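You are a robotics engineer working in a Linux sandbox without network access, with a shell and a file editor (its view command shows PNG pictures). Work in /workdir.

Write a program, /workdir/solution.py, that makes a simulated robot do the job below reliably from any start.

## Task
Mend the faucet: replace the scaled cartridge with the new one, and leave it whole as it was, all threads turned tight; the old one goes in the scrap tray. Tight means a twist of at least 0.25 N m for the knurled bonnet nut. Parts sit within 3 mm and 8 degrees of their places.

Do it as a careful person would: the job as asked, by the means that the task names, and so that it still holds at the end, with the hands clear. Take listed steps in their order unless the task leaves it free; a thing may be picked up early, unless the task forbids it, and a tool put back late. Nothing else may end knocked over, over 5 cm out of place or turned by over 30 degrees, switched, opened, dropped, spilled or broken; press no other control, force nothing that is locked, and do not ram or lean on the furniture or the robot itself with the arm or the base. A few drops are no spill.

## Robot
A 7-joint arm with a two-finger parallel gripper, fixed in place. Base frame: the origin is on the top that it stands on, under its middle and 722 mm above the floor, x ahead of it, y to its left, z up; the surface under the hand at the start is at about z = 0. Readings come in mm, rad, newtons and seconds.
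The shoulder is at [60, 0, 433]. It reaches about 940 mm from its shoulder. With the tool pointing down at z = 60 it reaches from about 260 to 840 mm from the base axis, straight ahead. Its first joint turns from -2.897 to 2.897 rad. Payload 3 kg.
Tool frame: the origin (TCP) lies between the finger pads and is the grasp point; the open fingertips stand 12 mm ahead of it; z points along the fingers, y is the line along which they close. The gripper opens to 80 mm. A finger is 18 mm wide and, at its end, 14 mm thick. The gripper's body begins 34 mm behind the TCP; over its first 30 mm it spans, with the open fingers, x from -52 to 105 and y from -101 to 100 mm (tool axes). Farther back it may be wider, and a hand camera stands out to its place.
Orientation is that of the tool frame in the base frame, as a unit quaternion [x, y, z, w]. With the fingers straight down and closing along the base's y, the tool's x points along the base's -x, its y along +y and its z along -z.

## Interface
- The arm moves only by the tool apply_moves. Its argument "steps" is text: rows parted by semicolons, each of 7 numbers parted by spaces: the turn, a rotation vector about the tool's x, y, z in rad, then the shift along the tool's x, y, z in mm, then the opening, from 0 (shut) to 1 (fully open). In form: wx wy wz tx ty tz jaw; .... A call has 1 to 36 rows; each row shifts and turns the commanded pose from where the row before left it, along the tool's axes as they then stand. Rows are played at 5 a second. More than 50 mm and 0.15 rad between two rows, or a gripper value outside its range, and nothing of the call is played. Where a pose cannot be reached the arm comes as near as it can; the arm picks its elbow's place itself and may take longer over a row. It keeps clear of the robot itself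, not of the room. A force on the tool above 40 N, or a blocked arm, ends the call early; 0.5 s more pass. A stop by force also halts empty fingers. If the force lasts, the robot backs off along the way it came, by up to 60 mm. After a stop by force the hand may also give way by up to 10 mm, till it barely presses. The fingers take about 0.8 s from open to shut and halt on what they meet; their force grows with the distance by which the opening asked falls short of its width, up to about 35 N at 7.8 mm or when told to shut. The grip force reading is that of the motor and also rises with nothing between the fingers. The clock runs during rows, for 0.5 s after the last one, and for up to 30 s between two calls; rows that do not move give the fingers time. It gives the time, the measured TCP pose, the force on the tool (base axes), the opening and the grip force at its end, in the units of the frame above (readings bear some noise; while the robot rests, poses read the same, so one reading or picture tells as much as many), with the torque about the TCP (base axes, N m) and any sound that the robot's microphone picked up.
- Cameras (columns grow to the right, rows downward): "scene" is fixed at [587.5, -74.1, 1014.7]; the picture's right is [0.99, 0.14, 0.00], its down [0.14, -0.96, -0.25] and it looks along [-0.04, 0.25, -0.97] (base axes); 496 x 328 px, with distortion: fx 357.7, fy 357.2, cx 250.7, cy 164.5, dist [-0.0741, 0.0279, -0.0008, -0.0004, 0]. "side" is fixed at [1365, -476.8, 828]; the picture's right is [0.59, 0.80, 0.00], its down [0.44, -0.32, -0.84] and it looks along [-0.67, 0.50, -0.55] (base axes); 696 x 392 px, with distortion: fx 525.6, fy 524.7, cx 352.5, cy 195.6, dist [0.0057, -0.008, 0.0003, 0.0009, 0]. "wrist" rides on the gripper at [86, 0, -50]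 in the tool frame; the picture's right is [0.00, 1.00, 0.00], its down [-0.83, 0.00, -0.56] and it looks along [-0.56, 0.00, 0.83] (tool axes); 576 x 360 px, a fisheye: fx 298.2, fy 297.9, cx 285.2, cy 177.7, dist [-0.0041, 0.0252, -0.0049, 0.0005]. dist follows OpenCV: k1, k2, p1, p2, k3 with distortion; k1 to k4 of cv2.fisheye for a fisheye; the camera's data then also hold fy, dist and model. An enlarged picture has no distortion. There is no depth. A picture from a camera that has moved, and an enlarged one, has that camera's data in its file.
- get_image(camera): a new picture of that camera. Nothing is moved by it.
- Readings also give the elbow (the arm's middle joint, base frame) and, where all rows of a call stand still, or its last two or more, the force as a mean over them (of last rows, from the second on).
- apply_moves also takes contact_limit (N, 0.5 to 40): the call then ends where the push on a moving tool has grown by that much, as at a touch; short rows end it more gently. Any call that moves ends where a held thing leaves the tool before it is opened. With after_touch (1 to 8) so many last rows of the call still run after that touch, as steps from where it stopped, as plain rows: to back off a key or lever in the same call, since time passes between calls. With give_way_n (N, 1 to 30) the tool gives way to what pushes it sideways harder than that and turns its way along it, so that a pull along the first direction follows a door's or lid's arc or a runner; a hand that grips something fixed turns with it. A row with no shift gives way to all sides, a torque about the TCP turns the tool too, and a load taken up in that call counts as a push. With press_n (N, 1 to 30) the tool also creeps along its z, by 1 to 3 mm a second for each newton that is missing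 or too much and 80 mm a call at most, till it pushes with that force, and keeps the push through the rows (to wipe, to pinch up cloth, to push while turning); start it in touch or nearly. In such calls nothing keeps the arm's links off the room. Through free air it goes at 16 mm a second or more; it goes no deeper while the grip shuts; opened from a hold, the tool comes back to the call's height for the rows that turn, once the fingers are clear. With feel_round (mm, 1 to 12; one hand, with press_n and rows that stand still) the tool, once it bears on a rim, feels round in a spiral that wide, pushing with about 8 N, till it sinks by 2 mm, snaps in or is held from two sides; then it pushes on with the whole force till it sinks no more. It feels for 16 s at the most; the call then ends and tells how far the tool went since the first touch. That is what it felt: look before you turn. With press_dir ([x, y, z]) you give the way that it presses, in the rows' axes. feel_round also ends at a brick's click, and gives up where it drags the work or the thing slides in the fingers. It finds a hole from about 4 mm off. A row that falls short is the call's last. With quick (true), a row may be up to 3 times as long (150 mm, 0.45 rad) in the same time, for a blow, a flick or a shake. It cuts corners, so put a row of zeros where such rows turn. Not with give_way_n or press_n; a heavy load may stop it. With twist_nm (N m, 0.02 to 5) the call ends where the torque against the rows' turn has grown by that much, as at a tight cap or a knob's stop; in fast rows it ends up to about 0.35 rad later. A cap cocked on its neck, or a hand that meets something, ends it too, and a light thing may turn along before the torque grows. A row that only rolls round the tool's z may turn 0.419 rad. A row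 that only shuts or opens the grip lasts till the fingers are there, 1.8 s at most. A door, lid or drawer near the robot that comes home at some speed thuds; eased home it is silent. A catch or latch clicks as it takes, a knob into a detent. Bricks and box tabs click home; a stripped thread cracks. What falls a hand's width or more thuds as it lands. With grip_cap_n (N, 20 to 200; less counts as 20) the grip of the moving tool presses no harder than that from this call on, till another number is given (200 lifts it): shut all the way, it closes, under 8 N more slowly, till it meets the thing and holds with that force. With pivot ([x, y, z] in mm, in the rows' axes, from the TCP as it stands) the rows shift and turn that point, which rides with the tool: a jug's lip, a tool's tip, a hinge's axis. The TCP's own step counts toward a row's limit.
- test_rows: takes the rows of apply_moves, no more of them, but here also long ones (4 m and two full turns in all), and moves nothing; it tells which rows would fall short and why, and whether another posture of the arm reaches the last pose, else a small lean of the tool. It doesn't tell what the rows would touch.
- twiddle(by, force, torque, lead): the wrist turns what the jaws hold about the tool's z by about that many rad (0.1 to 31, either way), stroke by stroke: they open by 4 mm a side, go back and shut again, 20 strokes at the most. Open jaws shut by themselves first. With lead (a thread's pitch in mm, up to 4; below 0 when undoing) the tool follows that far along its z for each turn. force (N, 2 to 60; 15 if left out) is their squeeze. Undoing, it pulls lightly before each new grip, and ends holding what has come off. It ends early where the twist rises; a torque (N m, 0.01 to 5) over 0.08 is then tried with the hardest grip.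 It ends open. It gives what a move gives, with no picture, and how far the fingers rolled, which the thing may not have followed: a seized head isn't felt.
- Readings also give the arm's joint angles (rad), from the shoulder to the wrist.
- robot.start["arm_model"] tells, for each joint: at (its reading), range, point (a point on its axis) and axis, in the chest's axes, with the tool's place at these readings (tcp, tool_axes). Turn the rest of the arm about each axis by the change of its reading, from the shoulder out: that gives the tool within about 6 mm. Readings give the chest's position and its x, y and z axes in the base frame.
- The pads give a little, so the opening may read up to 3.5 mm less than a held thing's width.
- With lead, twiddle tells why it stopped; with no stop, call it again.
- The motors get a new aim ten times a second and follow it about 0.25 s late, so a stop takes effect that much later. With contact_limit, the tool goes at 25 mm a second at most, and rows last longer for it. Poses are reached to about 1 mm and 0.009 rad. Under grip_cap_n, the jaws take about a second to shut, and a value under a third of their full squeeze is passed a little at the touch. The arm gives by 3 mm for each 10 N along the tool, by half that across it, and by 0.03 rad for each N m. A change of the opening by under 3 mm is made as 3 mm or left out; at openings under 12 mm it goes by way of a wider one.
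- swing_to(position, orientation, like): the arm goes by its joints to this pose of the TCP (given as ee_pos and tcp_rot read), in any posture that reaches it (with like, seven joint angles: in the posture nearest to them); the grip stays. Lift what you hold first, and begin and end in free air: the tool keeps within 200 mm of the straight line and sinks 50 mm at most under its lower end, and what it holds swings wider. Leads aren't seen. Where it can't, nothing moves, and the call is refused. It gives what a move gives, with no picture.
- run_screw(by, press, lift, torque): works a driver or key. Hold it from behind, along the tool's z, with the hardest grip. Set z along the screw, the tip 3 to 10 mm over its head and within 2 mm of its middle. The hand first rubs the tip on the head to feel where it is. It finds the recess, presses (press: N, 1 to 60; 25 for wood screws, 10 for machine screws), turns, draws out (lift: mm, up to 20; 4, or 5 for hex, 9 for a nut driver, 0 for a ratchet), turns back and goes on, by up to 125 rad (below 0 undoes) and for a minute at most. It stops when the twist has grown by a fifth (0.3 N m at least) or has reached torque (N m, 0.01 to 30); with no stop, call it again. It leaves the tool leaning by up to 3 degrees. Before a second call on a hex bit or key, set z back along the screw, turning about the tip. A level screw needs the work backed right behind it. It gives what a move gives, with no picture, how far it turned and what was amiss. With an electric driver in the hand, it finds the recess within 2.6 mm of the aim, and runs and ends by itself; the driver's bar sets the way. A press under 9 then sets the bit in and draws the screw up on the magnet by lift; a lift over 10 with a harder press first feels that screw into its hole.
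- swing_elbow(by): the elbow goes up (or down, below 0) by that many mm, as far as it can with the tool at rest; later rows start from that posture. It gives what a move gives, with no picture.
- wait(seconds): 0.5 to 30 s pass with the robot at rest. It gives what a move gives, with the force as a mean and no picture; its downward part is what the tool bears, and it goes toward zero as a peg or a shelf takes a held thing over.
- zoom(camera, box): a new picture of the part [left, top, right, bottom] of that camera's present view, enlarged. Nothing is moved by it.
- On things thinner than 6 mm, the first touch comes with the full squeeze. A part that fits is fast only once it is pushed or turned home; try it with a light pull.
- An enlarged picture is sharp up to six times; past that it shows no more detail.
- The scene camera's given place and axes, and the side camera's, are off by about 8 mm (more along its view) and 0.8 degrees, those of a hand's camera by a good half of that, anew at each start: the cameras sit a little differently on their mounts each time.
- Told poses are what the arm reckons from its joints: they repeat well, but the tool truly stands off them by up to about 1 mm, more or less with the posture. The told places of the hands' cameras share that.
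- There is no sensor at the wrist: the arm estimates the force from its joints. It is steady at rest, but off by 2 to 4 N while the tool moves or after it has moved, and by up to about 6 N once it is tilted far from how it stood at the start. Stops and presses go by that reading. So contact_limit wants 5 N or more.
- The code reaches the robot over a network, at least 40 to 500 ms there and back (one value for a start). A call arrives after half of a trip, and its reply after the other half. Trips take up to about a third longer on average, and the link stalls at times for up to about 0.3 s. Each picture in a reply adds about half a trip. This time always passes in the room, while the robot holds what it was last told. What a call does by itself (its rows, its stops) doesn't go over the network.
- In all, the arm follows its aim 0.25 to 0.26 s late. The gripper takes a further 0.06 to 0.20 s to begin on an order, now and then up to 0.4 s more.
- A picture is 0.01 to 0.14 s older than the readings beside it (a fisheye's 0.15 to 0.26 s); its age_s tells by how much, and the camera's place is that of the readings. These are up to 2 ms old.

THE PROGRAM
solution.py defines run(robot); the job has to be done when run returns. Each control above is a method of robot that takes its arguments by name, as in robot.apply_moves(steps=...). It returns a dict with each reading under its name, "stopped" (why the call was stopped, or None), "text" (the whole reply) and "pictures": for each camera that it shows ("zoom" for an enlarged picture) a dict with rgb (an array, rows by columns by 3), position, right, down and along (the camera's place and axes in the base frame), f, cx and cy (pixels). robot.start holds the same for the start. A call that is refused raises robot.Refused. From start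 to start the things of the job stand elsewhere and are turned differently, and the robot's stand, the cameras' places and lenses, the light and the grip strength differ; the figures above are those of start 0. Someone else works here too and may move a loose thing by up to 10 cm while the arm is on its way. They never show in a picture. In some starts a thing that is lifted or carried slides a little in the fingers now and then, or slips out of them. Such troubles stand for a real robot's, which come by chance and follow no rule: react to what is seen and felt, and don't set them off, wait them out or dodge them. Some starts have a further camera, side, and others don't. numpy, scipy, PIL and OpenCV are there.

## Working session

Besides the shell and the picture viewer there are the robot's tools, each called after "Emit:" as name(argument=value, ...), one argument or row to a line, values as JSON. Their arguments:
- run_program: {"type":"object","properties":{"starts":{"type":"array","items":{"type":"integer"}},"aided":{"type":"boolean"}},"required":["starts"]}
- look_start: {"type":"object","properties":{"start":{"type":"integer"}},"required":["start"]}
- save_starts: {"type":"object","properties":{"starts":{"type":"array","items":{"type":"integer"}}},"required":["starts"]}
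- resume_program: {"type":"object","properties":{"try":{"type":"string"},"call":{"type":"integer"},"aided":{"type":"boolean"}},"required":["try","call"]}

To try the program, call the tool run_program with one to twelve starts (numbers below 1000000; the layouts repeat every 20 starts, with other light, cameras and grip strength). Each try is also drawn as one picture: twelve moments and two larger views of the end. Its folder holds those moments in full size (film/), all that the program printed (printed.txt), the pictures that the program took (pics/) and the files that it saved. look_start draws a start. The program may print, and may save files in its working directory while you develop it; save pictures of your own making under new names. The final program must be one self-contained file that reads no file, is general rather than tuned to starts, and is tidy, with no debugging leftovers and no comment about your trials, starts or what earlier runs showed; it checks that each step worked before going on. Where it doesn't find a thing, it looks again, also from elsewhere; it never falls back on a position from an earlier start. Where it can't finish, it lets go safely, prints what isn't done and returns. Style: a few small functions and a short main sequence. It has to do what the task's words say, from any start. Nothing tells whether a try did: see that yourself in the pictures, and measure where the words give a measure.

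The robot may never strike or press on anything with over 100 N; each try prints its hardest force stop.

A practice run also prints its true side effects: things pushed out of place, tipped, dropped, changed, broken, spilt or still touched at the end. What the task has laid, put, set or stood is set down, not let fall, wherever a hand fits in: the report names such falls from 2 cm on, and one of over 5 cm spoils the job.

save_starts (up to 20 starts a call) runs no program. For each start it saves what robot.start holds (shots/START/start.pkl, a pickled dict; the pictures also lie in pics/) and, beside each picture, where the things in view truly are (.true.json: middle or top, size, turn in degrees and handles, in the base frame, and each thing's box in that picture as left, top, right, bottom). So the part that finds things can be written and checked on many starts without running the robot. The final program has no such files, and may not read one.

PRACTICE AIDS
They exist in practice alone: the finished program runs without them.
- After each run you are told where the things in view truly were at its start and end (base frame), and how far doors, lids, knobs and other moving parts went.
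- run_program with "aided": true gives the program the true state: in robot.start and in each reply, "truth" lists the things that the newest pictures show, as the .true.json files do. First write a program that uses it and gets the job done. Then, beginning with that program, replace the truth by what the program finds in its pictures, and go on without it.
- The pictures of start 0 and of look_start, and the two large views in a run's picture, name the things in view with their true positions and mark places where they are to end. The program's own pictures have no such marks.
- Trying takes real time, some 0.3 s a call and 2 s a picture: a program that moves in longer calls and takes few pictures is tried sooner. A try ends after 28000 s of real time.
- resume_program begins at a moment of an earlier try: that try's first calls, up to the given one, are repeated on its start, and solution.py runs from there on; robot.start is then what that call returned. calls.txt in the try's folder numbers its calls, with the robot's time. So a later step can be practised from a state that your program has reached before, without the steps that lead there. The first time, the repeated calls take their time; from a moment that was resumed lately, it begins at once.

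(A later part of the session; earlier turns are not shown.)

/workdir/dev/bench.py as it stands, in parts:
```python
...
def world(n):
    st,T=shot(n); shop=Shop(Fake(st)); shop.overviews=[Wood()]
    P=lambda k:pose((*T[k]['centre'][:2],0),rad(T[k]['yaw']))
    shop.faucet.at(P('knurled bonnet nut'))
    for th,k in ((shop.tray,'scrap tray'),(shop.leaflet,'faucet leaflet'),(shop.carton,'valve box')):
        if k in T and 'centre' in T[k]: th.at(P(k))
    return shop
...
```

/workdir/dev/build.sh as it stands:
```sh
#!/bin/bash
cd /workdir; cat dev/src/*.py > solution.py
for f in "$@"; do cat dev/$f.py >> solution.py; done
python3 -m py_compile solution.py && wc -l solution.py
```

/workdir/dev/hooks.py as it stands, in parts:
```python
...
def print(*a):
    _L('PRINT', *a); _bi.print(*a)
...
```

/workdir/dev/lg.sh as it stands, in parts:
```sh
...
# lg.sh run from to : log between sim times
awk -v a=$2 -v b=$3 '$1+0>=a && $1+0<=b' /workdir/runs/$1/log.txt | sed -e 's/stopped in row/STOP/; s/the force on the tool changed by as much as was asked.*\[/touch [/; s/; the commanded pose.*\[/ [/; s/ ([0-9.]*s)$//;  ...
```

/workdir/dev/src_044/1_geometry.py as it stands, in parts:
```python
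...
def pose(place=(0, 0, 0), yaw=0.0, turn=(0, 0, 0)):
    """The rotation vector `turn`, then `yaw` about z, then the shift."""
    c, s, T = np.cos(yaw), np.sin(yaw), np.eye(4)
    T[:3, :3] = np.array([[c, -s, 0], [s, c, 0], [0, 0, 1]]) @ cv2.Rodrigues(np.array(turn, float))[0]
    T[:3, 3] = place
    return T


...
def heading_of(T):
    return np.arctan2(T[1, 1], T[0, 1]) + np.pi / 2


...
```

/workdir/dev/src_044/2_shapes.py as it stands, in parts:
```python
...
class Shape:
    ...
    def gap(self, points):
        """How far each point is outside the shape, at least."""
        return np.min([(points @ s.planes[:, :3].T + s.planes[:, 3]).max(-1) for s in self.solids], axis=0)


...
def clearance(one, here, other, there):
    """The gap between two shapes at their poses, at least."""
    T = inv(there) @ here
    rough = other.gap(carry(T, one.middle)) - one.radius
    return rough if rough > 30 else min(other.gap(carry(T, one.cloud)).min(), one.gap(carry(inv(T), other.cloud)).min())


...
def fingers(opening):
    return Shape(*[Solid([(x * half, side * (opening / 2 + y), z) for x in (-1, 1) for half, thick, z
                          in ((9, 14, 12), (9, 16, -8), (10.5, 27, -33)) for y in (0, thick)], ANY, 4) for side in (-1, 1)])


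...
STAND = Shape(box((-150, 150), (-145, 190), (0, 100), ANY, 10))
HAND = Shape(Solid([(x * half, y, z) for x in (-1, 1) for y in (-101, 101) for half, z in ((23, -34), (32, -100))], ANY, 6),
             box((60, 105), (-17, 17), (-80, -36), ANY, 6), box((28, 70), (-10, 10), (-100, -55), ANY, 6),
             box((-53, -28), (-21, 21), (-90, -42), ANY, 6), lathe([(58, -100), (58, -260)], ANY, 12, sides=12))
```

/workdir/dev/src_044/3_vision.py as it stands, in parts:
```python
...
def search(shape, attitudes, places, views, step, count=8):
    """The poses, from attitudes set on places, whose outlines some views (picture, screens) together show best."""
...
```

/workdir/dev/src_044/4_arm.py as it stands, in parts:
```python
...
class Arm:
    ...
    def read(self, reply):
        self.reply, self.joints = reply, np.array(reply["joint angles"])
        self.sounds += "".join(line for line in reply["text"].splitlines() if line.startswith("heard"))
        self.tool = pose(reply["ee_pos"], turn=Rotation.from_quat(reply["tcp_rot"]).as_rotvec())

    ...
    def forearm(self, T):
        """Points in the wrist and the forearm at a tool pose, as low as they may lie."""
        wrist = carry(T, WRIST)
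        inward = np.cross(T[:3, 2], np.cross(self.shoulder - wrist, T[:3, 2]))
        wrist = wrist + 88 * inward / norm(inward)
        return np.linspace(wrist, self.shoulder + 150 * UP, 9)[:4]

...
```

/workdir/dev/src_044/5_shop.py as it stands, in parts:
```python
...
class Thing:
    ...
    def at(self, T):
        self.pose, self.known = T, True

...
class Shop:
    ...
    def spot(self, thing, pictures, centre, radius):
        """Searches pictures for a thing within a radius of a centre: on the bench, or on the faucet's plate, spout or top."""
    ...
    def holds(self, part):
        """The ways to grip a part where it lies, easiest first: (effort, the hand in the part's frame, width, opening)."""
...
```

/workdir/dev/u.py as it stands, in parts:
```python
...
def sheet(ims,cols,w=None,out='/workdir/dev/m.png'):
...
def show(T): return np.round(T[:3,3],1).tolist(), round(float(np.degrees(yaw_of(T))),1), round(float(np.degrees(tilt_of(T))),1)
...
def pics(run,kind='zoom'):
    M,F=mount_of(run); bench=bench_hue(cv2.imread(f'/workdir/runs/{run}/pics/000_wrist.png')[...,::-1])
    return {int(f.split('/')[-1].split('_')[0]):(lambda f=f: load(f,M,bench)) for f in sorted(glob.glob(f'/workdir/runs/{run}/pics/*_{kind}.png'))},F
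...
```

```bash
cd /workdir; sed -i "s/^CONDS = .*/CONDS = [('h+15', pose(yaw=0.26), 200)]/; s/^N = 60/N = 100/" dev/exp.py; dev/build.sh exp; for r in runs/044_start*; do echo -n "$r "; grep -m1 "take lever" $r/log.txt | cut -c1-120; done
```

```text
1236 solution.py
runs/044_start79   97.7 c37 take lever w44.0 hold [-0.5, 0.1, 14.6] h-90 l0 hand [258.4, 420.7, 126.1] h-46 l0 (0.2s)
runs/044_start80   82.3 c34 take lever w43.9 hold [-1.1, -0.1, 15.1] h-90 l0 hand [529.8, 164.9, 124.6] h-90 l0 (0.2s)
runs/044_start81   92.0 c36 take lever w43.9 hold [0.3, 0.2, 15.1] h-105 l-0 hand [235.7, 530.4, 126.9] h-15 l-0 (0.2s)
runs/044_start82   85.4 c34 take lever w43.9 hold [0.3, 0.2, 15.2] h-90 l-0 hand [257.3, 491.2, 128.5] h-45 l-0 (0.2s)
runs/044_start83   88.3 c36 take lever w43.6 hold [-0.3, -0.1, 15.1] h-45 l-0 hand [590.8, 216.5, 126.7] h180 l-0 (0.2s)
runs/044_start84   92.8 c36 take lever w43.8 hold [-0.4, -0.6, 15.6] h-90 l-0 hand [329.8, 420.1, 126.3] h-45 l-0 (0.2s)
runs/044_start85   96.3 c37 take lever w43.8 hold [0.8, -0.6, 15.5] h45 l0 hand [462.3, -201.3, 127.1] h-180 l0 (0.2s)
runs/044_start86   85.9 c34 take lever w44.0 hold [-0.2, -0.5, 15.3] h-90 l-0 hand [327.9, 420.8, 126.7] h-44 l-0 (0.2s)
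runs/044_start87  101.3 c34 take lever w43.9 hold [0.2, 0.8, 15.1] h-90 l10 hand [328.0, 422.1, 126.5] h-44 l10 (0.2s)
runs/044_start88   93.3 c36 take lever w43.7 hold [-0.4, 1.2, 14.7] h46 l0 hand [569.8, 135.0, 126.3] h-135 l0 (0.2s)
runs/044_start89   83.2 c34 take lever w43.9 hold [0.9, -0.3, 15.4] h-90 l0 hand [329.3, 490.2, 126.9] h-44 l0 (0.2s)
runs/044_start90   90.2 c36 take lever w44.2 hold [1.1, -0.5, 15.2] h45 l0 hand [569.9, 234.6, 125.0] h-134 l0 (0.2s)
```

Emit:
resume_program(
  try="044_start79",
  call=36,
)

```text
start 79: the program ran to its end; ended at 337 s after 102 calls; force stops 0; side effects: none; picture: runs/052_start79/film.png
truly, at the start (base frame, mm): new cartridge middle [193.0, 472.0, 32.0], turned 73.0 degrees; knurled bonnet nut middle [258.0, 421.0, 93.0], turned 45.0 degrees; faucet lever middle [281.0, 397.0, 129.0], turned 45.0 degrees; scrap tray top [463.0, 598.0, 4.0], turned 45.0 degrees; faucet leaflet middle [127.0, 638.0, 133.0], turned 52.0 degrees
truly, at the end (base frame, mm): new cartridge middle [193.0, 472.0, 32.0], turned 73.0 degrees; knurled bonnet nut middle [258.0, 421.0, 93.0], turned 45.0 degrees; faucet lever middle [281.0, 397.0, 130.0], turned 45.0 degrees; scrap tray top [463.0, 598.0, 4.0], turned 45.0 degrees; faucet leaflet middle [127.0, 638.0, 133.0], turned 52.0 degrees; scrap tray middle [463.0, 598.0, 14.0], turned 45.0 degrees
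h+15 clean
```

Emit:
resume_program(
  try="044_start79",
  call=36,
)

```text
start 79: the program ran to its end; ended at 335 s after 102 calls; force stops 0; side effects: none; picture: runs/053_start79/film.png
truly, at the start (base frame, mm): new cartridge middle [193.0, 472.0, 32.0], turned 73.0 degrees; knurled bonnet nut middle [258.0, 421.0, 93.0], turned 45.0 degrees; faucet lever middle [281.0, 397.0, 129.0], turned 45.0 degrees; scrap tray top [463.0, 598.0, 4.0], turned 45.0 degrees; faucet leaflet middle [127.0, 638.0, 133.0], turned 52.0 degrees
truly, at the end (base frame, mm): new cartridge middle [193.0, 472.0, 32.0], turned 73.0 degrees; knurled bonnet nut middle [258.0, 421.0, 93.0], turned 45.0 degrees; faucet lever middle [282.0, 397.0, 130.0], turned 45.0 degrees; scrap tray top [463.0, 598.0, 4.0], turned 45.0 degrees; faucet leaflet middle [127.0, 638.0, 133.0], turned 52.0 degrees; scrap tray middle [463.0, 598.0, 14.0], turned 45.0 degrees
h+15 clean
```

```bash
cd /workdir; sed -i "s/^CONDS = .*/CONDS = [('asis', np.eye(4), 200), ('world-45', pose(yaw=-np.pi\/4), 200), ('world-135', pose(yaw=np.pi\/4), 200)]/; s/^N = 100/N = 80/" dev/exp.py; dev/build.sh exp
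```

```text
1236 solution.py
```

Emit:
resume_program(
  try="044_start80",
  call=33,
)

```text
start 80: the program ran to its end; ended at 605 s after 247 calls; force stops 0; side effects: none; picture: runs/054_start80/film.png
truly, at the start (base frame, mm): new cartridge middle [348.0, 300.0, 32.0], turned -127.0 degrees; knurled bonnet nut middle [530.0, 165.0, 93.0], turned 0.0 degrees; faucet lever middle [530.0, 132.0, 129.0], turned 0.0 degrees; scrap tray top [800.0, 145.0, 4.0], turned 0.0 degrees; faucet leaflet middle [533.0, 495.0, 133.0], turned -9.0 degrees
truly, at the end (base frame, mm): new cartridge middle [348.0, 300.0, 32.0], turned -127.0 degrees; knurled bonnet nut middle [530.0, 165.0, 93.0], turned 0.0 degrees; faucet lever middle [532.0, 132.0, 130.0], turned 2.0 degrees; scaled cartridge middle [530.0, 163.0, 98.0], turned 0.0 degrees; scrap tray top [800.0, 145.0, 4.0], turned 0.0 degrees; scrap tray middle [800.0, 145.0, 14.0], turned 0.0 degrees; faucet leaflet middle [533.0, 495.0, 133.0], turned -9.0 degrees
asis clean
world-45 clean
world-135 clean
```

```bash
cd /workdir; grep -n "PRINT\|DROP" runs/044_start80/log.txt runs/044_start88/log.txt | cut -c1-150; awk '/take new cart/{f=1} f' runs/044_start80/log.txt | grep -v "travel\|refine" | sed -e 's/stopped in row/STOP/; s/the force on the tool changed by as much as was asked.*\[/touch [/; s/; the commanded pose.*\[/ [/; s/ ([0-9.]*s)$//; s/, .press_dir.: \[[^]]*\]//' | cut -c1-190 | head -40
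```

```text
runs/044_start80/log.txt:35:  86.3 c37 DROP lever [382.4, 164.5, 96.7]
runs/044_start80/log.txt:37:  89.2 c37 PRINT Mishap: the lever slipped in the fingers.
runs/044_start80/log.txt:65: 239.2 c98 DROP bonnet nut [509.0, 218.7, 159.3]
runs/044_start80/log.txt:67: 241.7 c98 PRINT Mishap: the bonnet nut slipped in the fingers.
runs/044_start80/log.txt:128: 356.0 c173 DROP new cartridge [466.5, 212.2, 119.3]
runs/044_start80/log.txt:130: 359.0 c173 PRINT Mishap: the new cartridge slipped in the fingers.
runs/044_start80/log.txt:179: 492.9 c243 PRINT Mishap: the new cartridge does not go on.
runs/044_start80/log.txt:323: 938.5 c469 PRINT Mishap: the lever does not sit right.
runs/044_start80/log.txt:348: 986.4 c502 PRINT Mishap: the lever does not sit right.
runs/044_start80/log.txt:373:1033.8 c535 PRINT Mishap: the lever does not sit right.
runs/044_start80/log.txt:399:1079.5 c566 PRINT The faucet is mended.
runs/044_start88/log.txt:117: 417.2 c182 PRINT Mishap: the new cartridge does not go on.
runs/044_start88/log.txt:154: 506.0 c234 DROP bonnet nut [508.8, 197.7, 160.1]
runs/044_start88/log.txt:156: 508.7 c234 PRINT Mishap: the bonnet nut slipped in the fingers.
runs/044_start88/log.txt:227: 753.8 c350 DROP lever [508.9, 219.7, 124.0]
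runs/044_start88/log.txt:229: 756.7 c350 PRINT Mishap: the lever slipped in the fingers.
runs/044_start88/log.txt:259: 858.0 c391 PRINT The faucet is mended.
 352.0 c170 take new cartridge w23.0 hold [0.0, 0.2, 46.1] h-30 l-0 hand [350.6, 299.9, 44.7] h-159 l0
 356.0 c173 DROP new cartridge [466.5, 212.2, 119.3]
 359.0 c173   > {} [466.5, 212.2, 119.3] h-75 l0 w79.9 F [0.0, -0.3, 0.9] T [-0.08, 0.1, 0.16] the held thing left the tool []
 359.0 c173 PRINT Mishap: the new cartridge slipped in the fingers.
 368.3 c182 choose new cartridge None
 368.3 c182 choose new cartridge hold [6.6, 1.9, 48.8] h16 l-50 hand [406.6, 302.5, 23.0] h-68 l38 goal [411.9, 314.4, 1.2] y-46.2 t5.0 by [414.2, 313.1, 50.4] h-30 l-45
 386.6 c190   > {'contact_limit': 8} [407.3, 301.9, 23.7] h-68 l39 w38.5 F [3.0, -0.8, 0.1] T [-0.18, 0.41, 0.11]  []
 387.8 c191 take new cartridge w22.3 hold [7.2, 2.1, 48.1] h16 l-49 hand [407.3, 301.9, 23.7] h-68 l39
 402.9 c196   > {'contact_limit': 6} [415.6, 312.7, 49.9] h-30 l-44 w22.3 F [-0.9, -0.2, 1.4] T [0.23, -0.13, -0.06] STOP 15: touch []
 413.3 c204 choose new cartridge hold [0.0, -0.0, 46.0] h-90 l0 hand [414.4, 313.5, 44.5] h-139 l1 goal [530.7, 165.1, 66.0] y0.3 t0.0 by [530.7, 165.1, 112.0] h-90 l0
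 423.1 c210   > {'contact_limit': 8} [415.3, 313.1, 44.4] h-139 l0 w38.9 F [1.4, -0.5, 0.3] T [-0.08, 0.11, 0.16]  []
 423.9 c211   > {} [415.7, 312.9, 45.3] h-139 l0 w25.9 F [0.9, -0.3, 0.5] T [-0.11, 0.2, 0.11] STOP 1: the force on the tool passed its limit at 40 N (the readings are from after the stop); 
 423.9 c211 take new cartridge w25.9 hold [0.3, 0.2, 46.7] h-90 l-0 hand [415.7, 312.9, 45.3] h-139 l0
 436.4 c220 line_up hold [-0.7, 0.7, 45.0] h-89 l-1 goal [530.2, 165.4, 111.0] h-89 l-1
 439.5 c221   > {'contact_limit': 10} [529.8, 166.8, 120.7] h-89 l-1 w23.0 F [0.1, 0.5, 0.6] T [-0.02, 0.23, 0.25] STOP 13: touch []
 456.5 c222   > {'press_n': 10, 'feel_round': 3} [529.7, 167.5, 120.2] h-93 l-0 w23.0 F [0.3, 10.7, 8.2] T [0.08, -0.02, 0.02]  []
 457.7 c223   > {'contact_limit': 6} [529.8, 167.5, 120.2] h-93 l-0 w23.0 F [0.2, 0.2, 0.7] T [-0.14, 0.02, 0.02] STOP 3: touch []
 464.9 c231 line_up hold [-1.1, 1.7, 43.7] h-90 l-0 goal [529.3, 166.6, 109.7] h-89 l-0
 468.0 c232   > {'contact_limit': 10} [528.7, 167.2, 120.4] h-89 l-0 w23.0 F [1.4, 0.7, 2.1] T [-0.09, 0.06, 0.14] STOP 12: touch []
 480.2 c233   > {'press_n': 10, 'feel_round': 3} [529.3, 168.2, 119.7] h-90 l0 w23.0 F [0.5, -1.2, 2.1] T [0.17, 0.04, 0.08] STOP 4: it sank and bears again, or is held from two sides []
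 481.4 c234   > {'contact_limit': 6} [529.3, 168.2, 119.7] h-90 l0 w23.0 F [0.5, -1.2, 1.8] T [0.14, 0.02, 0.11] STOP 3: touch []
 486.6 c240 line_up hold [-0.5, 1.9, 43.2] h-92 l-0 goal [530.4, 166.6, 109.2] h-91 l-0
 488.3 c241   > {'contact_limit': 10} [530.0, 166.9, 137.8] h-91 l-1 w23.0 F [-0.4, 0.3, 1.4] T [0.13, 0.04, 0.22] STOP 6: touch []
 491.7 c242   > {'press_n': 10, 'feel_round': 3} [529.1, 168.1, 119.9] h-92 l-0 w23.0 F [1.1, 0.0, 1.7] T [0.11, 0.06, 0.2] STOP 4: it sank and bears again, or is held from two sides []
 492.9 c243   > {'contact_limit': 6} [529.1, 168.1, 119.8] h-92 l-0 w23.0 F [0.6, 0.0, 1.9] T [0.07, 0.03, 0.19] STOP 3: touch []
 492.9 c243 PRINT Mishap: the new cartridge does not go on.
 503.3 c247   > {'contact_limit': 6} [411.7, 317.5, 46.1] h-90 l-1 w23.0 F [1.7, -0.9, 0.4] T [0.03, 0.09, 0.07] STOP 26: touch []
 511.4 c255 choose new cartridge hold [0.0, -0.0, 46.0] h-90 l0 hand [412.7, 314.8, 44.4] h-82 l0 goal [530.7, 165.1, 66.0] y0.3 t0.0 by [530.7, 165.1, 112.0] h-90 l0
 523.4 c262   > {'contact_limit': 8} [412.8, 315.5, 44.1] h-82 l0 w38.9 F [0.4, -1.5, 0.9] T [0.11, 0.12, 0.2]  []
 524.4 c263   > {} [413.2, 316.1, 46.1] h-82 l0 w22.7 F [-1.0, -1.8, 5.4] T [-0.11, 0.08, 0.15] STOP 1: the force on the tool passed its limit at 40 N (the readings are from after the stop);
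 524.4 c263 take new cartridge w22.7 hold [0.5, 0.2, 47.6] h-90 l-0 hand [413.2, 316.1, 46.1] h-82 l0
 536.8 c272 line_up hold [0.5, 0.2, 47.6] h-90 l-0 goal [531.0, 165.1, 113.6] h-90 l-0
 540.2 c273   > {'contact_limit': 10} [530.3, 165.5, 120.9] h-90 l0 w22.7 F [-0.1, 0.5, 2.1] T [0.03, -0.02, 0.31] STOP 14: touch []
 557.4 c274   > {'press_n': 10, 'feel_round': 3} [530.0, 165.5, 120.7] h-91 l1 w22.7 F [3.7, -0.3, 3.9] T [-0.13, 0.08, 0.11]  []
 558.6 c275   > {'contact_limit': 6} [530.0, 166.0, 120.5] h-91 l1 w22.7 F [3.2, 2.1, -0.2] T [0.04, 0.06, 0.07] STOP 3: touch []
 565.9 c283 line_up hold [0.4, 0.0, 46.1] h-84 l-0 goal [531.4, 165.2, 112.1] h-83 l-0
 569.6 c284   > {'contact_limit': 10} [530.4, 164.8, 111.9] h-84 l-0 w22.7 F [0.0, 1.1, 0.3] T [0.04, 0.13, 0.31] STOP 16: the force on the tool passed its limit at 40 N (the readings are fr
 577.7 c292 check_seated new cartridge [0.65, 64.72]
 586.5 c299 puzzle_out bonnet nut
 586.5 c299 choose bonnet nut None
```

```bash
cd /workdir; f() { sed -e 's/stopped in row/STOP/; s/the force on the tool changed by as much as was asked.*\[/touch [/; s/; the commanded pose.*\[/ [/; s/ ([0-9.]*s)$//; s/, .press_dir.: \[[^]]*\]//' | cut -c1-${1:-170}; }; awk '$1+0>330 && $1+0<470' runs/044_start88/log.txt | grep -v "travel\|refine faucet" | f | tail -42 | grep -v "refine new cartridge n[0-9][0-9]" | head -40; echo; awk '$1+0>880 && $1+0<990' runs/044_start80/log.txt | grep -v "travel\|refine faucet" | f
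```

```text
 341.8 c156 refine new cartridge n3 p1 [568.6, 137.7, 100.9] y177.8 t0.6 q0.61
 345.0 c158 line_up hold [-1.1, 1.3, 47.2] h-28 l1 goal [570.5, 135.7, 113.5] h152 l1
 347.2 c159   > {'contact_limit': 10} [570.5, 135.6, 139.1] h152 l1 w23.0 F [-0.4, 0.4, -0.8] T [-0.13, -0.11, -0.05] STOP 7: touch []
 361.5 c160   > {'press_n': 10, 'feel_round': 3} [575.3, 132.2, 131.9] h153 l0 w23.0 F [-0.9, 0.2, -0.4] T [-0.22, -0.27, 0.18] STOP 4: it sank and bears again, or is hel
 362.8 c161   > {'contact_limit': 6} [575.3, 132.2, 131.9] h153 l0 w23.0 F [-1.1, 0.0, -0.6] T [-0.23, -0.23, 0.18] STOP 3: touch []
 366.0 c165 refine new cartridge n3 p1 [569.1, 136.7, 102.6] y179.1 t0.4 q0.51
 370.0 c168 line_up hold [-1.5, 0.8, 45.7] h-28 l1 goal [570.6, 135.9, 111.9] h152 l1
 372.1 c169   > {'contact_limit': 10} [571.2, 135.8, 138.5] h152 l1 w23.0 F [1.2, 1.8, 0.8] T [-0.2, -0.09, -0.16] STOP 7: touch []
 387.1 c170   > {'press_n': 10, 'feel_round': 3} [575.9, 131.9, 132.3] h155 l0 w23.0 F [-0.1, -0.4, 1.1] T [-0.04, -0.09, 0.14] STOP 4: it sank and bears again, or is hel
 388.4 c171   > {'contact_limit': 6} [575.9, 131.9, 132.3] h155 l0 w23.0 F [0.4, -0.5, 0.3] T [-0.01, -0.01, 0.16] STOP 3: touch []
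 392.7 c176 refine new cartridge n3 p1 [569.5, 137.1, 101.3] y178.2 t0.1 q0.49
 396.7 c179 line_up hold [-1.3, 1.2, 45.2] h-26 l0 goal [570.4, 135.9, 111.4] h154 l0
 398.8 c180   > {'contact_limit': 10} [570.7, 135.9, 138.4] h154 l1 w23.0 F [0.3, -1.1, 1.2] T [0.16, -0.03, -0.07] STOP 7: touch []
 415.9 c181   > {'press_n': 10, 'feel_round': 3} [569.3, 135.6, 138.8] h157 l0 w23.0 F [5.7, 3.6, 5.7] T [-0.01, -0.29, 0.17]  []
 417.2 c182   > {'contact_limit': 6} [569.3, 135.7, 138.6] h158 l1 w23.0 F [-0.7, 0.4, -1.1] T [-0.1, -0.12, 0.04] STOP 3: touch []
 417.2 c182 PRINT Mishap: the new cartridge does not go on.
 429.2 c186   > {'contact_limit': 6} [540.3, 348.7, 47.0] h-90 l0 w23.0 F [0.1, -0.4, 0.3] T [-0.14, 0.06, 0.14] STOP 27: touch []
 434.5 c191 refine new cartridge n1 p1 [538.2, 345.7, 0.5] y-63.6 t0.1 q0.83
 438.6 c194 refine new cartridge n6 p2 [538.2, 345.6, 0.4] y-63.0 t0.0 q0.80
 438.6 c194 refine new cartridge n1 p2 [538.2, 345.6, 0.4] y-63.0 t0.0 q0.80
 438.6 c194 refine new cartridge n1 p2 [538.2, 345.6, 0.5] y-63.0 t0.0 q0.80
 438.6 c194 choose new cartridge hold [0.0, 0.0, 46.0] h0 l0 hand [538.2, 345.7, 46.5] h-63 l0 goal [569.4, 136.9, 66.2] y179.9 t0.1 by [569.4, 136.9, 112.2] h180 l-0
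 448.3 c198 refine new cartridge n1 p1 [538.3, 345.5, 0.4] y-62.9 t0.0 q0.77
 452.2 c200   > {'contact_limit': 8} [538.1, 345.3, 45.9] h-63 l0 w38.6 F [-1.0, -0.5, -0.8] T [0.04, -0.34, -0.05]  []
 453.6 c201 take new cartridge w23.0 hold [-0.0, -0.3, 45.6] h0 l0 hand [538.0, 345.4, 46.0] h-63 l0
 462.7 c205 refine new cartridge n3 p1 [568.4, 137.5, 99.4] y178.7 t0.4 q0.69
 466.7 c208 line_up hold [-0.9, 0.7, 47.1] h1 l-0 goal [570.1, 135.9, 113.3] h-179 l-0

 880.1 c431   > {'contact_limit': 6} [321.3, 243.1, 28.1] h-91 l30 w19.8 F [1.0, -0.1, 1.1] T [-0.09, 0.04, 0.0] STOP 16: touch []
 886.9 c437 refine lever n1 p1 [322.4, 195.6, -3.2] y178.5 t3.6 q0.83
 890.7 c440 refine lever n6 p2 [322.7, 194.6, -1.7] y178.5 t2.9 q0.70
 890.7 c440 refine lever n1 p2 [322.4, 194.6, -1.8] y178.5 t2.3 q0.69
 890.7 c440 refine lever n1 p2 [321.4, 194.6, -2.7] y178.3 t0.0 q0.57
 890.7 c440 choose lever hold [-0.0, -0.0, 18.0] h135 l0 hand [321.7, 194.5, 16.1] h-46 l1 goal [530.7, 165.1, 112.3] y-1.6 t0.0 by [530.7, 165.1, 130.3] h133 l-0
 899.4 c445 refine lever n1 p1 [321.7, 194.5, -1.8] y179.4 t2.3 q0.41
 902.8 c447   > {'contact_limit': 8} [321.6, 194.8, 16.1] h-46 l2 w59.8 F [0.1, -1.2, 1.8] T [0.05, 0.07, 0.15]  []
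 904.7 c448 take lever w43.6 hold [-0.6, -0.3, 18.3] h135 l0 hand [321.6, 194.7, 16.5] h-46 l2
 918.4 c455 refine lever n3 p1 [531.7, 165.3, 130.4] y-1.0 t0.2 q0.29
 921.7 c458 line_up hold [-0.6, -0.3, 18.3] h135 l0 goal [530.0, 165.5, 130.6] h134 l0
 925.0 c459   > {'contact_limit': 10} [529.1, 165.4, 128.8] h133 l0 w43.6 F [-0.6, -0.1, 1.8] T [-0.12, -0.08, 0.25] STOP 13: touch []
 927.4 c460   > {} [529.3, 165.6, 127.1] h133 l0 w43.6 F [-7.3, -3.0, 22.8] T [-0.27, 0.13, 0.29]  ['heard: snap']
 935.0 c467 refine lever n1 p1 [528.6, 166.6, 113.9] y-1.0 t0.7 q0.84
 938.5 c469 refine lever n6 p2 [530.1, 164.7, 108.2] y-1.3 t1.9 q0.68
 938.5 c469 refine lever n1 p2 [530.2, 164.3, 108.4] y-1.4 t2.0 q0.68
 938.5 c469 refine lever n1 p2 [530.4, 165.2, 108.6] y-1.2 t0.0 q0.58
 938.5 c469 PRINT Mishap: the lever does not sit right.
 940.1 c471 refine lever n1 p1 [529.8, 162.2, 111.8] y-1.8 t3.5 q0.76
 943.3 c473 refine lever n6 p2 [531.0, 164.0, 109.4] y-1.1 t1.5 q0.71
 943.3 c473 refine lever n1 p2 [530.9, 164.1, 109.4] y-1.1 t1.4 q0.71
 943.3 c473 refine lever n1 p2 [531.1, 164.5, 110.4] y-1.5 t0.0 q0.65
 943.3 c473 choose lever hold [0.0, -0.0, 15.0] h-105 l0 hand [531.1, 164.5, 125.4] h-107 l0 goal [530.7, 165.1, 112.3] y-1.6 t0.0 by [530.7, 165.1, 127.3] h-107 l0
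 951.0 c478 refine lever n1 p1 [531.3, 164.7, 110.4] y-2.1 t0.0 q0.45
 954.4 c480   > {'contact_limit': 8} [531.6, 165.0, 126.1] h-107 l-0 w60.1 F [1.3, -0.8, -0.4] T [0.14, -0.1, 0.16]  []
 956.3 c481 take lever w42.8 hold [-1.3, 0.7, 15.5] h-105 l-0 hand [530.0, 165.5, 125.9] h-107 l-0
 960.3 c482   > {} [531.5, 164.7, 150.0] h-107 l-0 w42.5 F [1.2, -0.7, -2.6] T [0.1, 0.25, 0.02]  ['heard: pop']
 963.8 c487 refine lever n3 p1 [529.4, 165.5, 134.3] y-1.1 t0.7 q0.45
 967.1 c490 line_up hold [-0.9, 0.5, 19.2] h-106 l-1 goal [529.5, 165.7, 131.5] h-107 l-1
 970.3 c491   > {'contact_limit': 10} [530.2, 166.0, 127.1] h-107 l-1 w42.5 F [2.3, -2.9, 2.3] T [0.05, 0.11, 0.17]  []
 974.1 c493   > {} [530.2, 165.6, 125.8] h-107 l-0 w42.5 F [-9.4, -9.6, 28.9] T [-0.25, 0.14, 0.12]  ['heard: snap']
 983.2 c500 refine lever n1 p1 [530.4, 164.5, 108.5] y-1.8 t2.0 q0.70
 986.4 c502 refine lever n6 p2 [530.5, 164.7, 108.2] y-1.7 t1.7 q0.71
 986.4 c502 refine lever n1 p2 [530.5, 164.7, 108.2] y-1.7 t1.7 q0.71
 986.4 c502 refine lever n1 p2 [530.8, 165.2, 108.0] y-1.8 t0.0 q0.66
 986.4 c502 PRINT Mishap: the lever does not sit right.
 988.2 c504 refine lever n1 p1 [532.5, 164.3, 111.2] y-2.6 t0.6 q0.73
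```

```bash
cd /workdir; python3 - <<'EOF'
import re,glob,collections
R=collections.defaultdict(list)
for f in sorted(glob.glob('runs/0[34]*/log.txt')):
    L=open(f).read().splitlines(); part=None; cur=[]
    for i,l in enumerate(L):
        m=re.search(r' take (lever|bonnet nut|new cartridge|scaled)',l)
        if m: part=m[1]; cur=[]; R[part].append((f[5:16],cur))
        m=re.search(r'line_up .* goal \[([-0-9.]+), ([-0-9.]+), ([-0-9.]+)\]',l)
        if m and part:
            gz=float(m[3]); zs=[]
            for k in L[i+1:i+4]:
                n=re.search(r"> \{'(contact|press).*?\} \[([-0-9.]+), ([-0-9.]+), ([-0-9.]+)\] h",k)
                if n: zs.append(round(float(n[4])-gz))
                else: break
            cur.append(zs)
for p,v in R.items():
    v=[x for x in v if x[1]]
    bad=[x for x in v if x[1][0] and x[1][0][0]>3]
    print(p,len(v),'first miss',len(bad))
    for b in bad: print('   ',b)
EOF
```

```text
lever 32 first miss 3
    ('036_start63', [[15, -3, -3]])
    ('043_start70', [[14, 1, 1]])
    ('044_start88', [[14, 0, 0]])
bonnet nut 30 first miss 9
    ('036_start60', [[11, 0, 0]])
    ('036_start63', [[10, 0, 0]])
    ('036_start64', [[8, 2, 2]])
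    ('036_start65', [[8, 0, 0]])
    ('043_start69', [[34, 23, 23], [34, 23, 23], [33, 23, 23]])
    ('043_start71', [[8, 0, 0]])
    ('044_start80', [[8, -3, -3]])
    ('044_start85', [[8, 0, 0]])
    ('044_start87', [[8, 0, 0]])
scaled 0 first miss 0
new cartridge 35 first miss 5
    ('043_start68', [[8, 8, 8], [8, 8, 8], [8, 8, 8]])
    ('043_start68', [[10, 9, 9], [10, 9, 9], [10, 9, 10]])
    ('044_start80', [[10, 9, 9], [11, 10, 10], [29, 11, 11]])
    ('044_start80', [[7, 7, 7], [0]])
    ('044_start88', [[26, 18, 18], [27, 20, 20], [27, 27, 27]])
```

```bash
cd /workdir; grep -n "DROP\|PRINT\|choose" runs/044_start89/log.txt | cut -c1-200 | head -12; ls runs/044_start89/film | tail -4; rm -f dev/m.png; python3 - <<'EOF'
exec(open('/workdir/dev/u.py').read())
fs=sorted(glob.glob('/workdir/runs/044_start89/pics/*_zoom.png'))[-2:]+['/workdir/runs/044_start89/pics/000_scene.png']+sorted(glob.glob('/workdir/runs/044_start89/film/*'))[-1:]
print(fs)
sheet([cv2.imread(f) for f in fs],2,650)
EOF
```

```text
29:  67.7 c28 choose lever hold [0.0, -0.0, 15.0] h-90 l0 hand [328.2, 490.7, 126.6] h-44 l0 goal [298.0, 220.4, 0.0] y0.0 t0.0 by [298.0, 220.4, 15.0] h-90 l0 (6.7s)
43: 105.7 c47 choose bonnet nut hold [0.0, -0.0, 15.5] h-90 l0 hand [328.1, 490.1, 98.9] h-60 l0 goal [208.0, 370.4, 0.1] y30.0 t0.0 by [208.0, 370.4, 15.6] h-60 l0 (3.8s)
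54: 206.5 c94 DROP bonnet nut [304.5, 466.5, 165.3]
56: 208.5 c94 PRINT Mishap: the bonnet nut slipped in the fingers.
70: 227.4 c109 choose bonnet nut hold [0.9, 0.5, 15.4] h-150 l10 hand [324.6, 487.7, 110.0] h-131 l-10 goal [208.0, 370.4, 0.1] y90.0 t0.0 by [207.5, 371.3, 15.5] h-60 l10 (1.4s)
89: 269.8 c136 choose scaled cartridge hold [0.0, -1.6, 48.9] h-90 l-10 hand [328.9, 488.9, 114.2] h-44 l-10 goal [531.7, 667.5, 2.1] y-30.0 t0.0 by [530.9, 666.1, 50.9] h-120 l-10 (8.5s)
112: 319.2 c166 choose new cartridge hold [0.0, -0.0, 46.0] h-150 l0 hand [294.8, 373.0, 46.1] h36 l-0 goal [328.0, 490.4, 65.6] y45.0 t0.0 by [328.0, 490.4, 111.6] h-105 l-0 (2.5s)
135: 366.6 c195 choose bonnet nut hold [0.0, -0.0, 15.5] h-120 l0 hand [207.5, 371.3, 14.8] h-31 l-0 goal [328.0, 490.4, 87.9] y45.0 t0.0 by [328.0, 490.4, 103.4] h-75 l-0 (1.2s)
140: 382.8 c206 DROP bonnet nut [287.1, 450.2, 162.0]
142: 385.4 c206 PRINT Mishap: the bonnet nut slipped in the fingers.
161: 417.2 c228 choose bonnet nut None (2.2s)
162: 417.2 c228 choose bonnet nut hold [0.0, -3.1, 1.0] h90 l160 hand [225.1, 386.9, 17.3] h-70 l-20 goal [216.1, 345.0, 29.0] y120.0 t100.0 by [214.8, 344.3, 31.8] h-150 l60 (6.9s)
08_514s.png
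09_645s.png
10_923s.png
11_1021s.png
['/workdir/runs/044_start89/pics/500_zoom.png', '/workdir/runs/044_start89/pics/503_zoom.png', '/workdir/runs/044_start89/pics/000_scene.png', '/workdir/runs/044_start89/film/11_1021s.png']
```

View /workdir/dev/m.png

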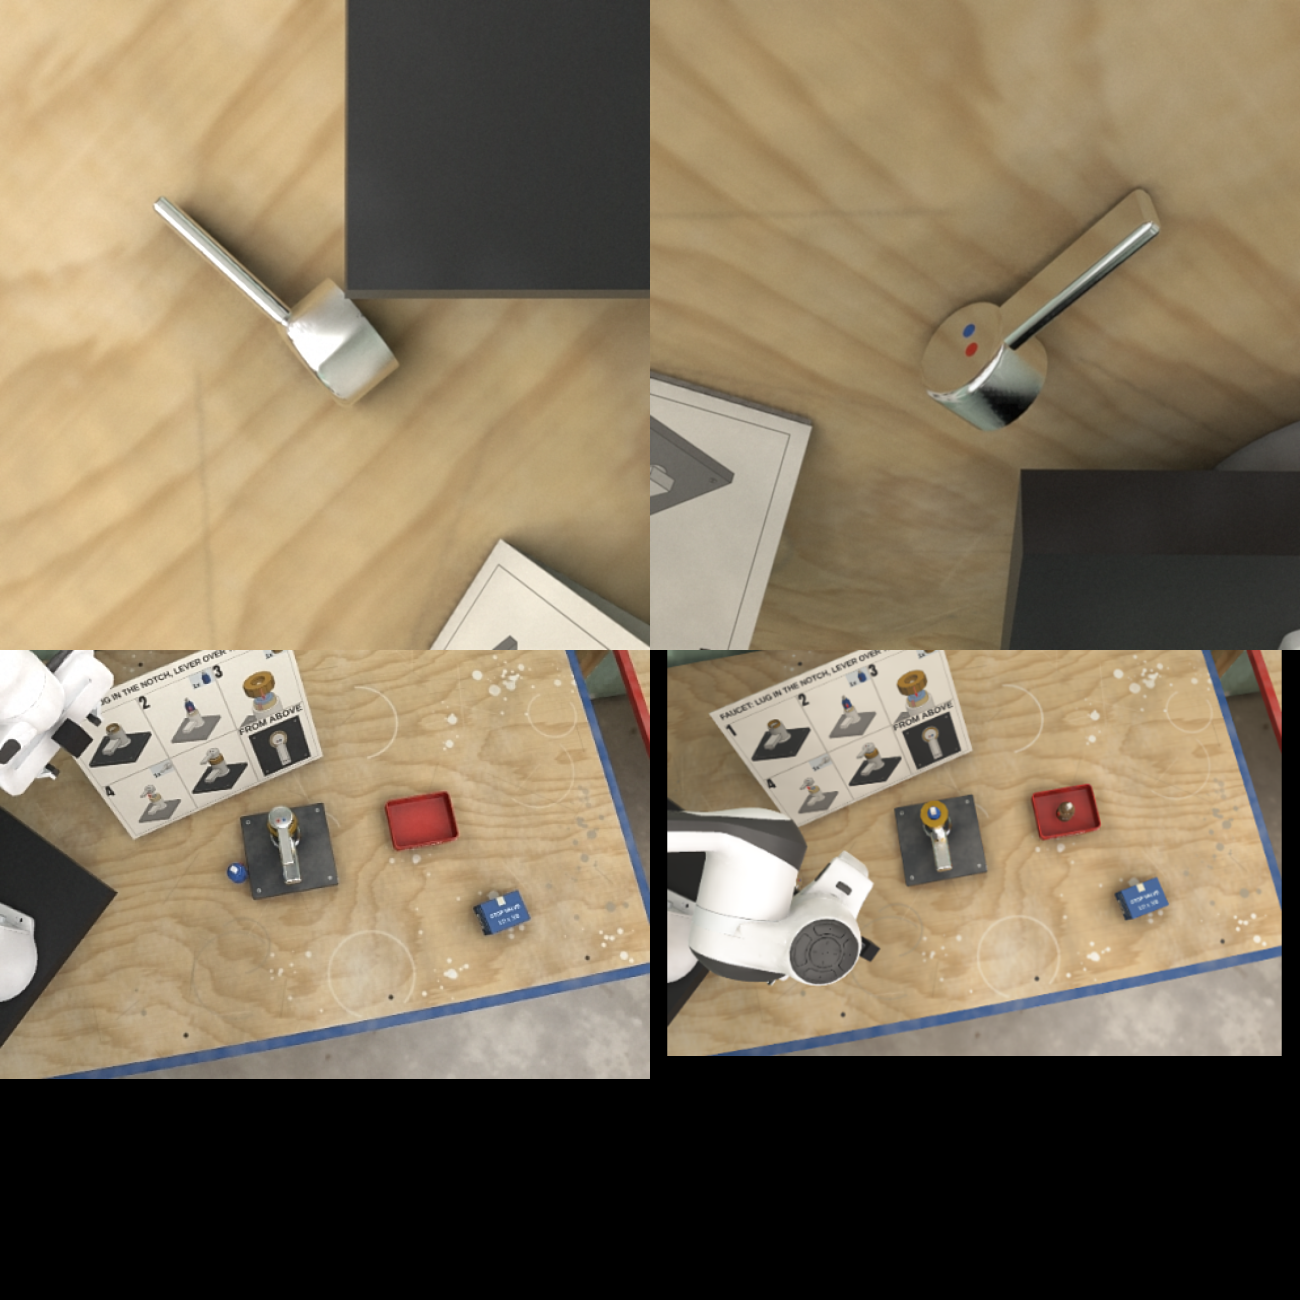

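```bash
cd /workdir; grep "DROP\|PRINT\|choose lever" runs/044_start89/log.txt | cut -c1-170 | sed -n 6,12p; grep "refine lever" runs/044_start89/log.txt | tail -3; cat dev/bench.py | head -50
```

```text
 682.8 c356 choose lever hold [0.0, -0.0, 15.0] h-90 l0 hand [299.4, 220.9, 14.9] h-91 l0 goal [328.0, 490.4, 111.9] y45.3 t0.0 by [328.0, 490.4, 126.9] h-45 l-0 (1.6s)
 699.6 c367 DROP lever [326.8, 489.7, 153.3]
 703.2 c367 PRINT Mishap: the lever slipped in the fingers.
 866.6 c406 choose lever None (3.0s)
 866.6 c406 choose lever None (2.9s)
 866.6 c406 PRINT Mishap: the hand cannot get at the lever.
 879.3 c412 choose lever None (2.9s)
1008.3 c451 refine lever n1 p1 [137.4, 220.2, 18.2] y43.6 t90.4 q0.67 (0.0s)
1013.3 c454 refine lever n6 p2 [136.9, 220.8, 20.9] y47.9 t90.8 q0.60 (0.4s)
1013.3 c454 refine lever n1 p2 [136.8, 221.1, 21.0] y47.9 t90.7 q0.55 (0.1s)
exec(open('/workdir/dev/u.py').read())
from multiprocessing import Pool
class Fake:
    class Refused(Exception): pass
    def __init__(s,st): s.start=st
class Wood:
    colours=np.zeros((9,9),int)
    def project(s,p): return np.ones((len(p),2))*4
    def shows(s,p): return np.ones(len(p),bool)
def world(n):
    st,T=shot(n); shop=Shop(Fake(st)); shop.overviews=[Wood()]
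    P=lambda k:pose((*T[k]['centre'][:2],0),rad(T[k]['yaw']))
    shop.faucet.at(P('knurled bonnet nut'))
    for th,k in ((shop.tray,'scrap tray'),(shop.leaflet,'faucet leaflet'),(shop.carton,'valve box')):
        if k in T and 'centre' in T[k]: th.at(P(k))
    return shop
def scatter(shop,part,rest,rng):
    F=shop.faucet.pose
    while True:
        r,a=rng.uniform(45,220),rng.uniform(0,2*np.pi); loc=np.array([r*np.cos(a),r*np.sin(a),0]); z=13*(LEDGES[0].gap(loc+5*UP)<0)
        R={'up':pose(),'down':pose(turn=(np.pi+(0.08 if part is shop.lever else 0),0,0)),
           'side':pose(turn=(0,np.pi/2*rng.choice([-1,1]),0))@pose(yaw=0 if part is shop.lever else rng.uniform(0,7))}[rest]
        if part is shop.lever and rest=='side': R=pose(turn=(0.14,0,0))@R
        T=grounded(part.shape,pose(yaw=rng.uniform(0,7))@R,carry(F,loc)+z*UP)
        if all(clearance(part.shape,raised(T,1.6),o.shape,o.pose)>0 for o in shop.others(part)): return T,r
def seat_goals(shop,part,seat,yaws):
    def goals(hold):
        if hold[2, 2] < -0.88 and hold[2, 3] > part.grips[0][0][2,3] and norm(hold[:2, 3]) < 6:
            for yaw in yaws: yield 0, raised(shop.faucet.pose, seat) @ pose(yaw=yaw)
    return goals
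def case(a):
    n,name,rest,seed=a; shop=world(n); part=getattr(shop,name); rng=np.random.default_rng(seed); F=shop.faucet.pose
    if name!='new': shop.new.at(raised(F,CARTRIDGE_SEAT))
    if name=='lever': shop.nut.at(raised(F,NUT_SEAT))
    T,r=scatter(shop,part,rest,rng); part.at(T); t=time.process_time()
    goals=seat_goals(shop,part,*{'lever':(112,[0]),'nut':(88,TWELFTHS),'new':(65.7,[0])}[name]); tilts=[]
    for k in range(4):
        if shop.choose(part,goals): return a,r,'ok',tilts,time.process_time()-t
        w=shop.choose(part,shop.parking(part))
        if not w: return a,r,'nogrip',tilts,time.process_time()-t
        G=w[0]; tl=np.degrees(tilt_of(G)); tilts.append(int(tl))
        to=0 if tl<{'lever':42,'nut':62,'new':33}[name] else 90 if tl<112 or name=='new' else 180
        ax=np.cross(UP,G[:3,2]); ax/=norm(ax)+1e-9
        part.at(grounded(part.shape,pose(turn=ax*rad(to-tl))@G,carry(G,part.shape.middle)*(1,1,0)))
    return a,r,'loop',tilts,time.process_time()-t
if __name__=='__main__':
    N=int(sys.argv[1]); kinds=[k.split('-') for k in sys.argv[2:]] or [(n,r) for n in ('lever','nut','new') for r in ('up','side','down') if (n,r)!=('new','down')]
    R=Pool(os.cpu_count()).map(case,[(i%20,n,r,i) for n,r in kinds for i in range(N)],1)
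    for n,r in kinds:
        x=[e for e in R if e[0][1:3]==(n,r)]
```

```bash
cd /workdir; cat > dev/t89.py <<'EOF'
exec(open('/workdir/dev/bench.py').read().split("if __name__")[0])
import collections
shop=world(9); P,F=pics('044_start89'); shop.faucet.at(F); part=shop.lever
a,b=P[500](),P[503]()
part.pose=pose((137,221,21)); T,q=shop.spot(part,[a,b],np.array([150,230,0]),60); print(show(T),q,T[:3,:3].round(2))
part.at(T)
print('holds',[(round(e,2),show(T@h)[0],round(np.degrees(heading_of(T@h))),w) for e,h,w,o in list(shop.holds(part))[:6]])
shop.stand.known=False
print('no stand',[(round(e,2),show(T@h)[0],round(np.degrees(heading_of(T@h))),round(np.degrees(np.arccos(-(T@h)[2,2]))),w, round(clearance(HAND,T@h,STAND,np.eye(4))), round(clearance(fingers(o),T@h,STAND,np.eye(4))),round(STAND.gap(shop.arm.forearm(T@h)).min())) for e,h,w,o in list(shop.holds(part))[:12]])
EOF
OMP_NUM_THREADS=1 python3 dev/t89.py
```

```text
([138.1, 220.4, 20.7], 41.8, 88.9) 0.470786412908511 [[-0.01 -0.64  0.77]
 [ 0.04  0.76  0.64]
 [-1.    0.03  0.02]]
holds []
no stand [(np.float64(0.42), [142.7, 224.3, 23.6], 220, 19, 44, -16, 3, 146), (np.float64(0.5), [148.8, 229.4, 20.9], -50, 18, 28, -35, 7, 137), (np.float64(0.59), [148.8, 229.4, 20.9], -50, 28, 28, -29, 6, 137), (np.float64(0.58), [139.7, 221.7, 20.7], 220, 19, 44, -19, 1, 143), (np.float64(0.65), [144.6, 228.9, 29.4], 220, 17, 44, -18, 8, 152), (np.float64(0.58), [142.7, 224.3, 23.6], 40, 19, 44, -5, 3, 146), (np.float64(0.66), [139.7, 221.7, 20.7], 220, 29, 44, -12, -1, 142), (np.float64(1.01), [141.4, 224.2, 23.7], 220, 15, 44, -39, 4, 139), (np.float64(0.82), [141.7, 225.4, 26.5], 220, 17, 44, -21, 4, 149), (np.float64(0.74), [139.7, 221.7, 20.7], 40, 19, 44, -8, 1, 143), (np.float64(0.66), [183.4, 205.2, 27.7], -50, 28, 9,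 -40, -3, 141), (np.float64(0.89), [142.5, 226.0, 26.3], 220, 24, 44, -10, 4, 151)]
```

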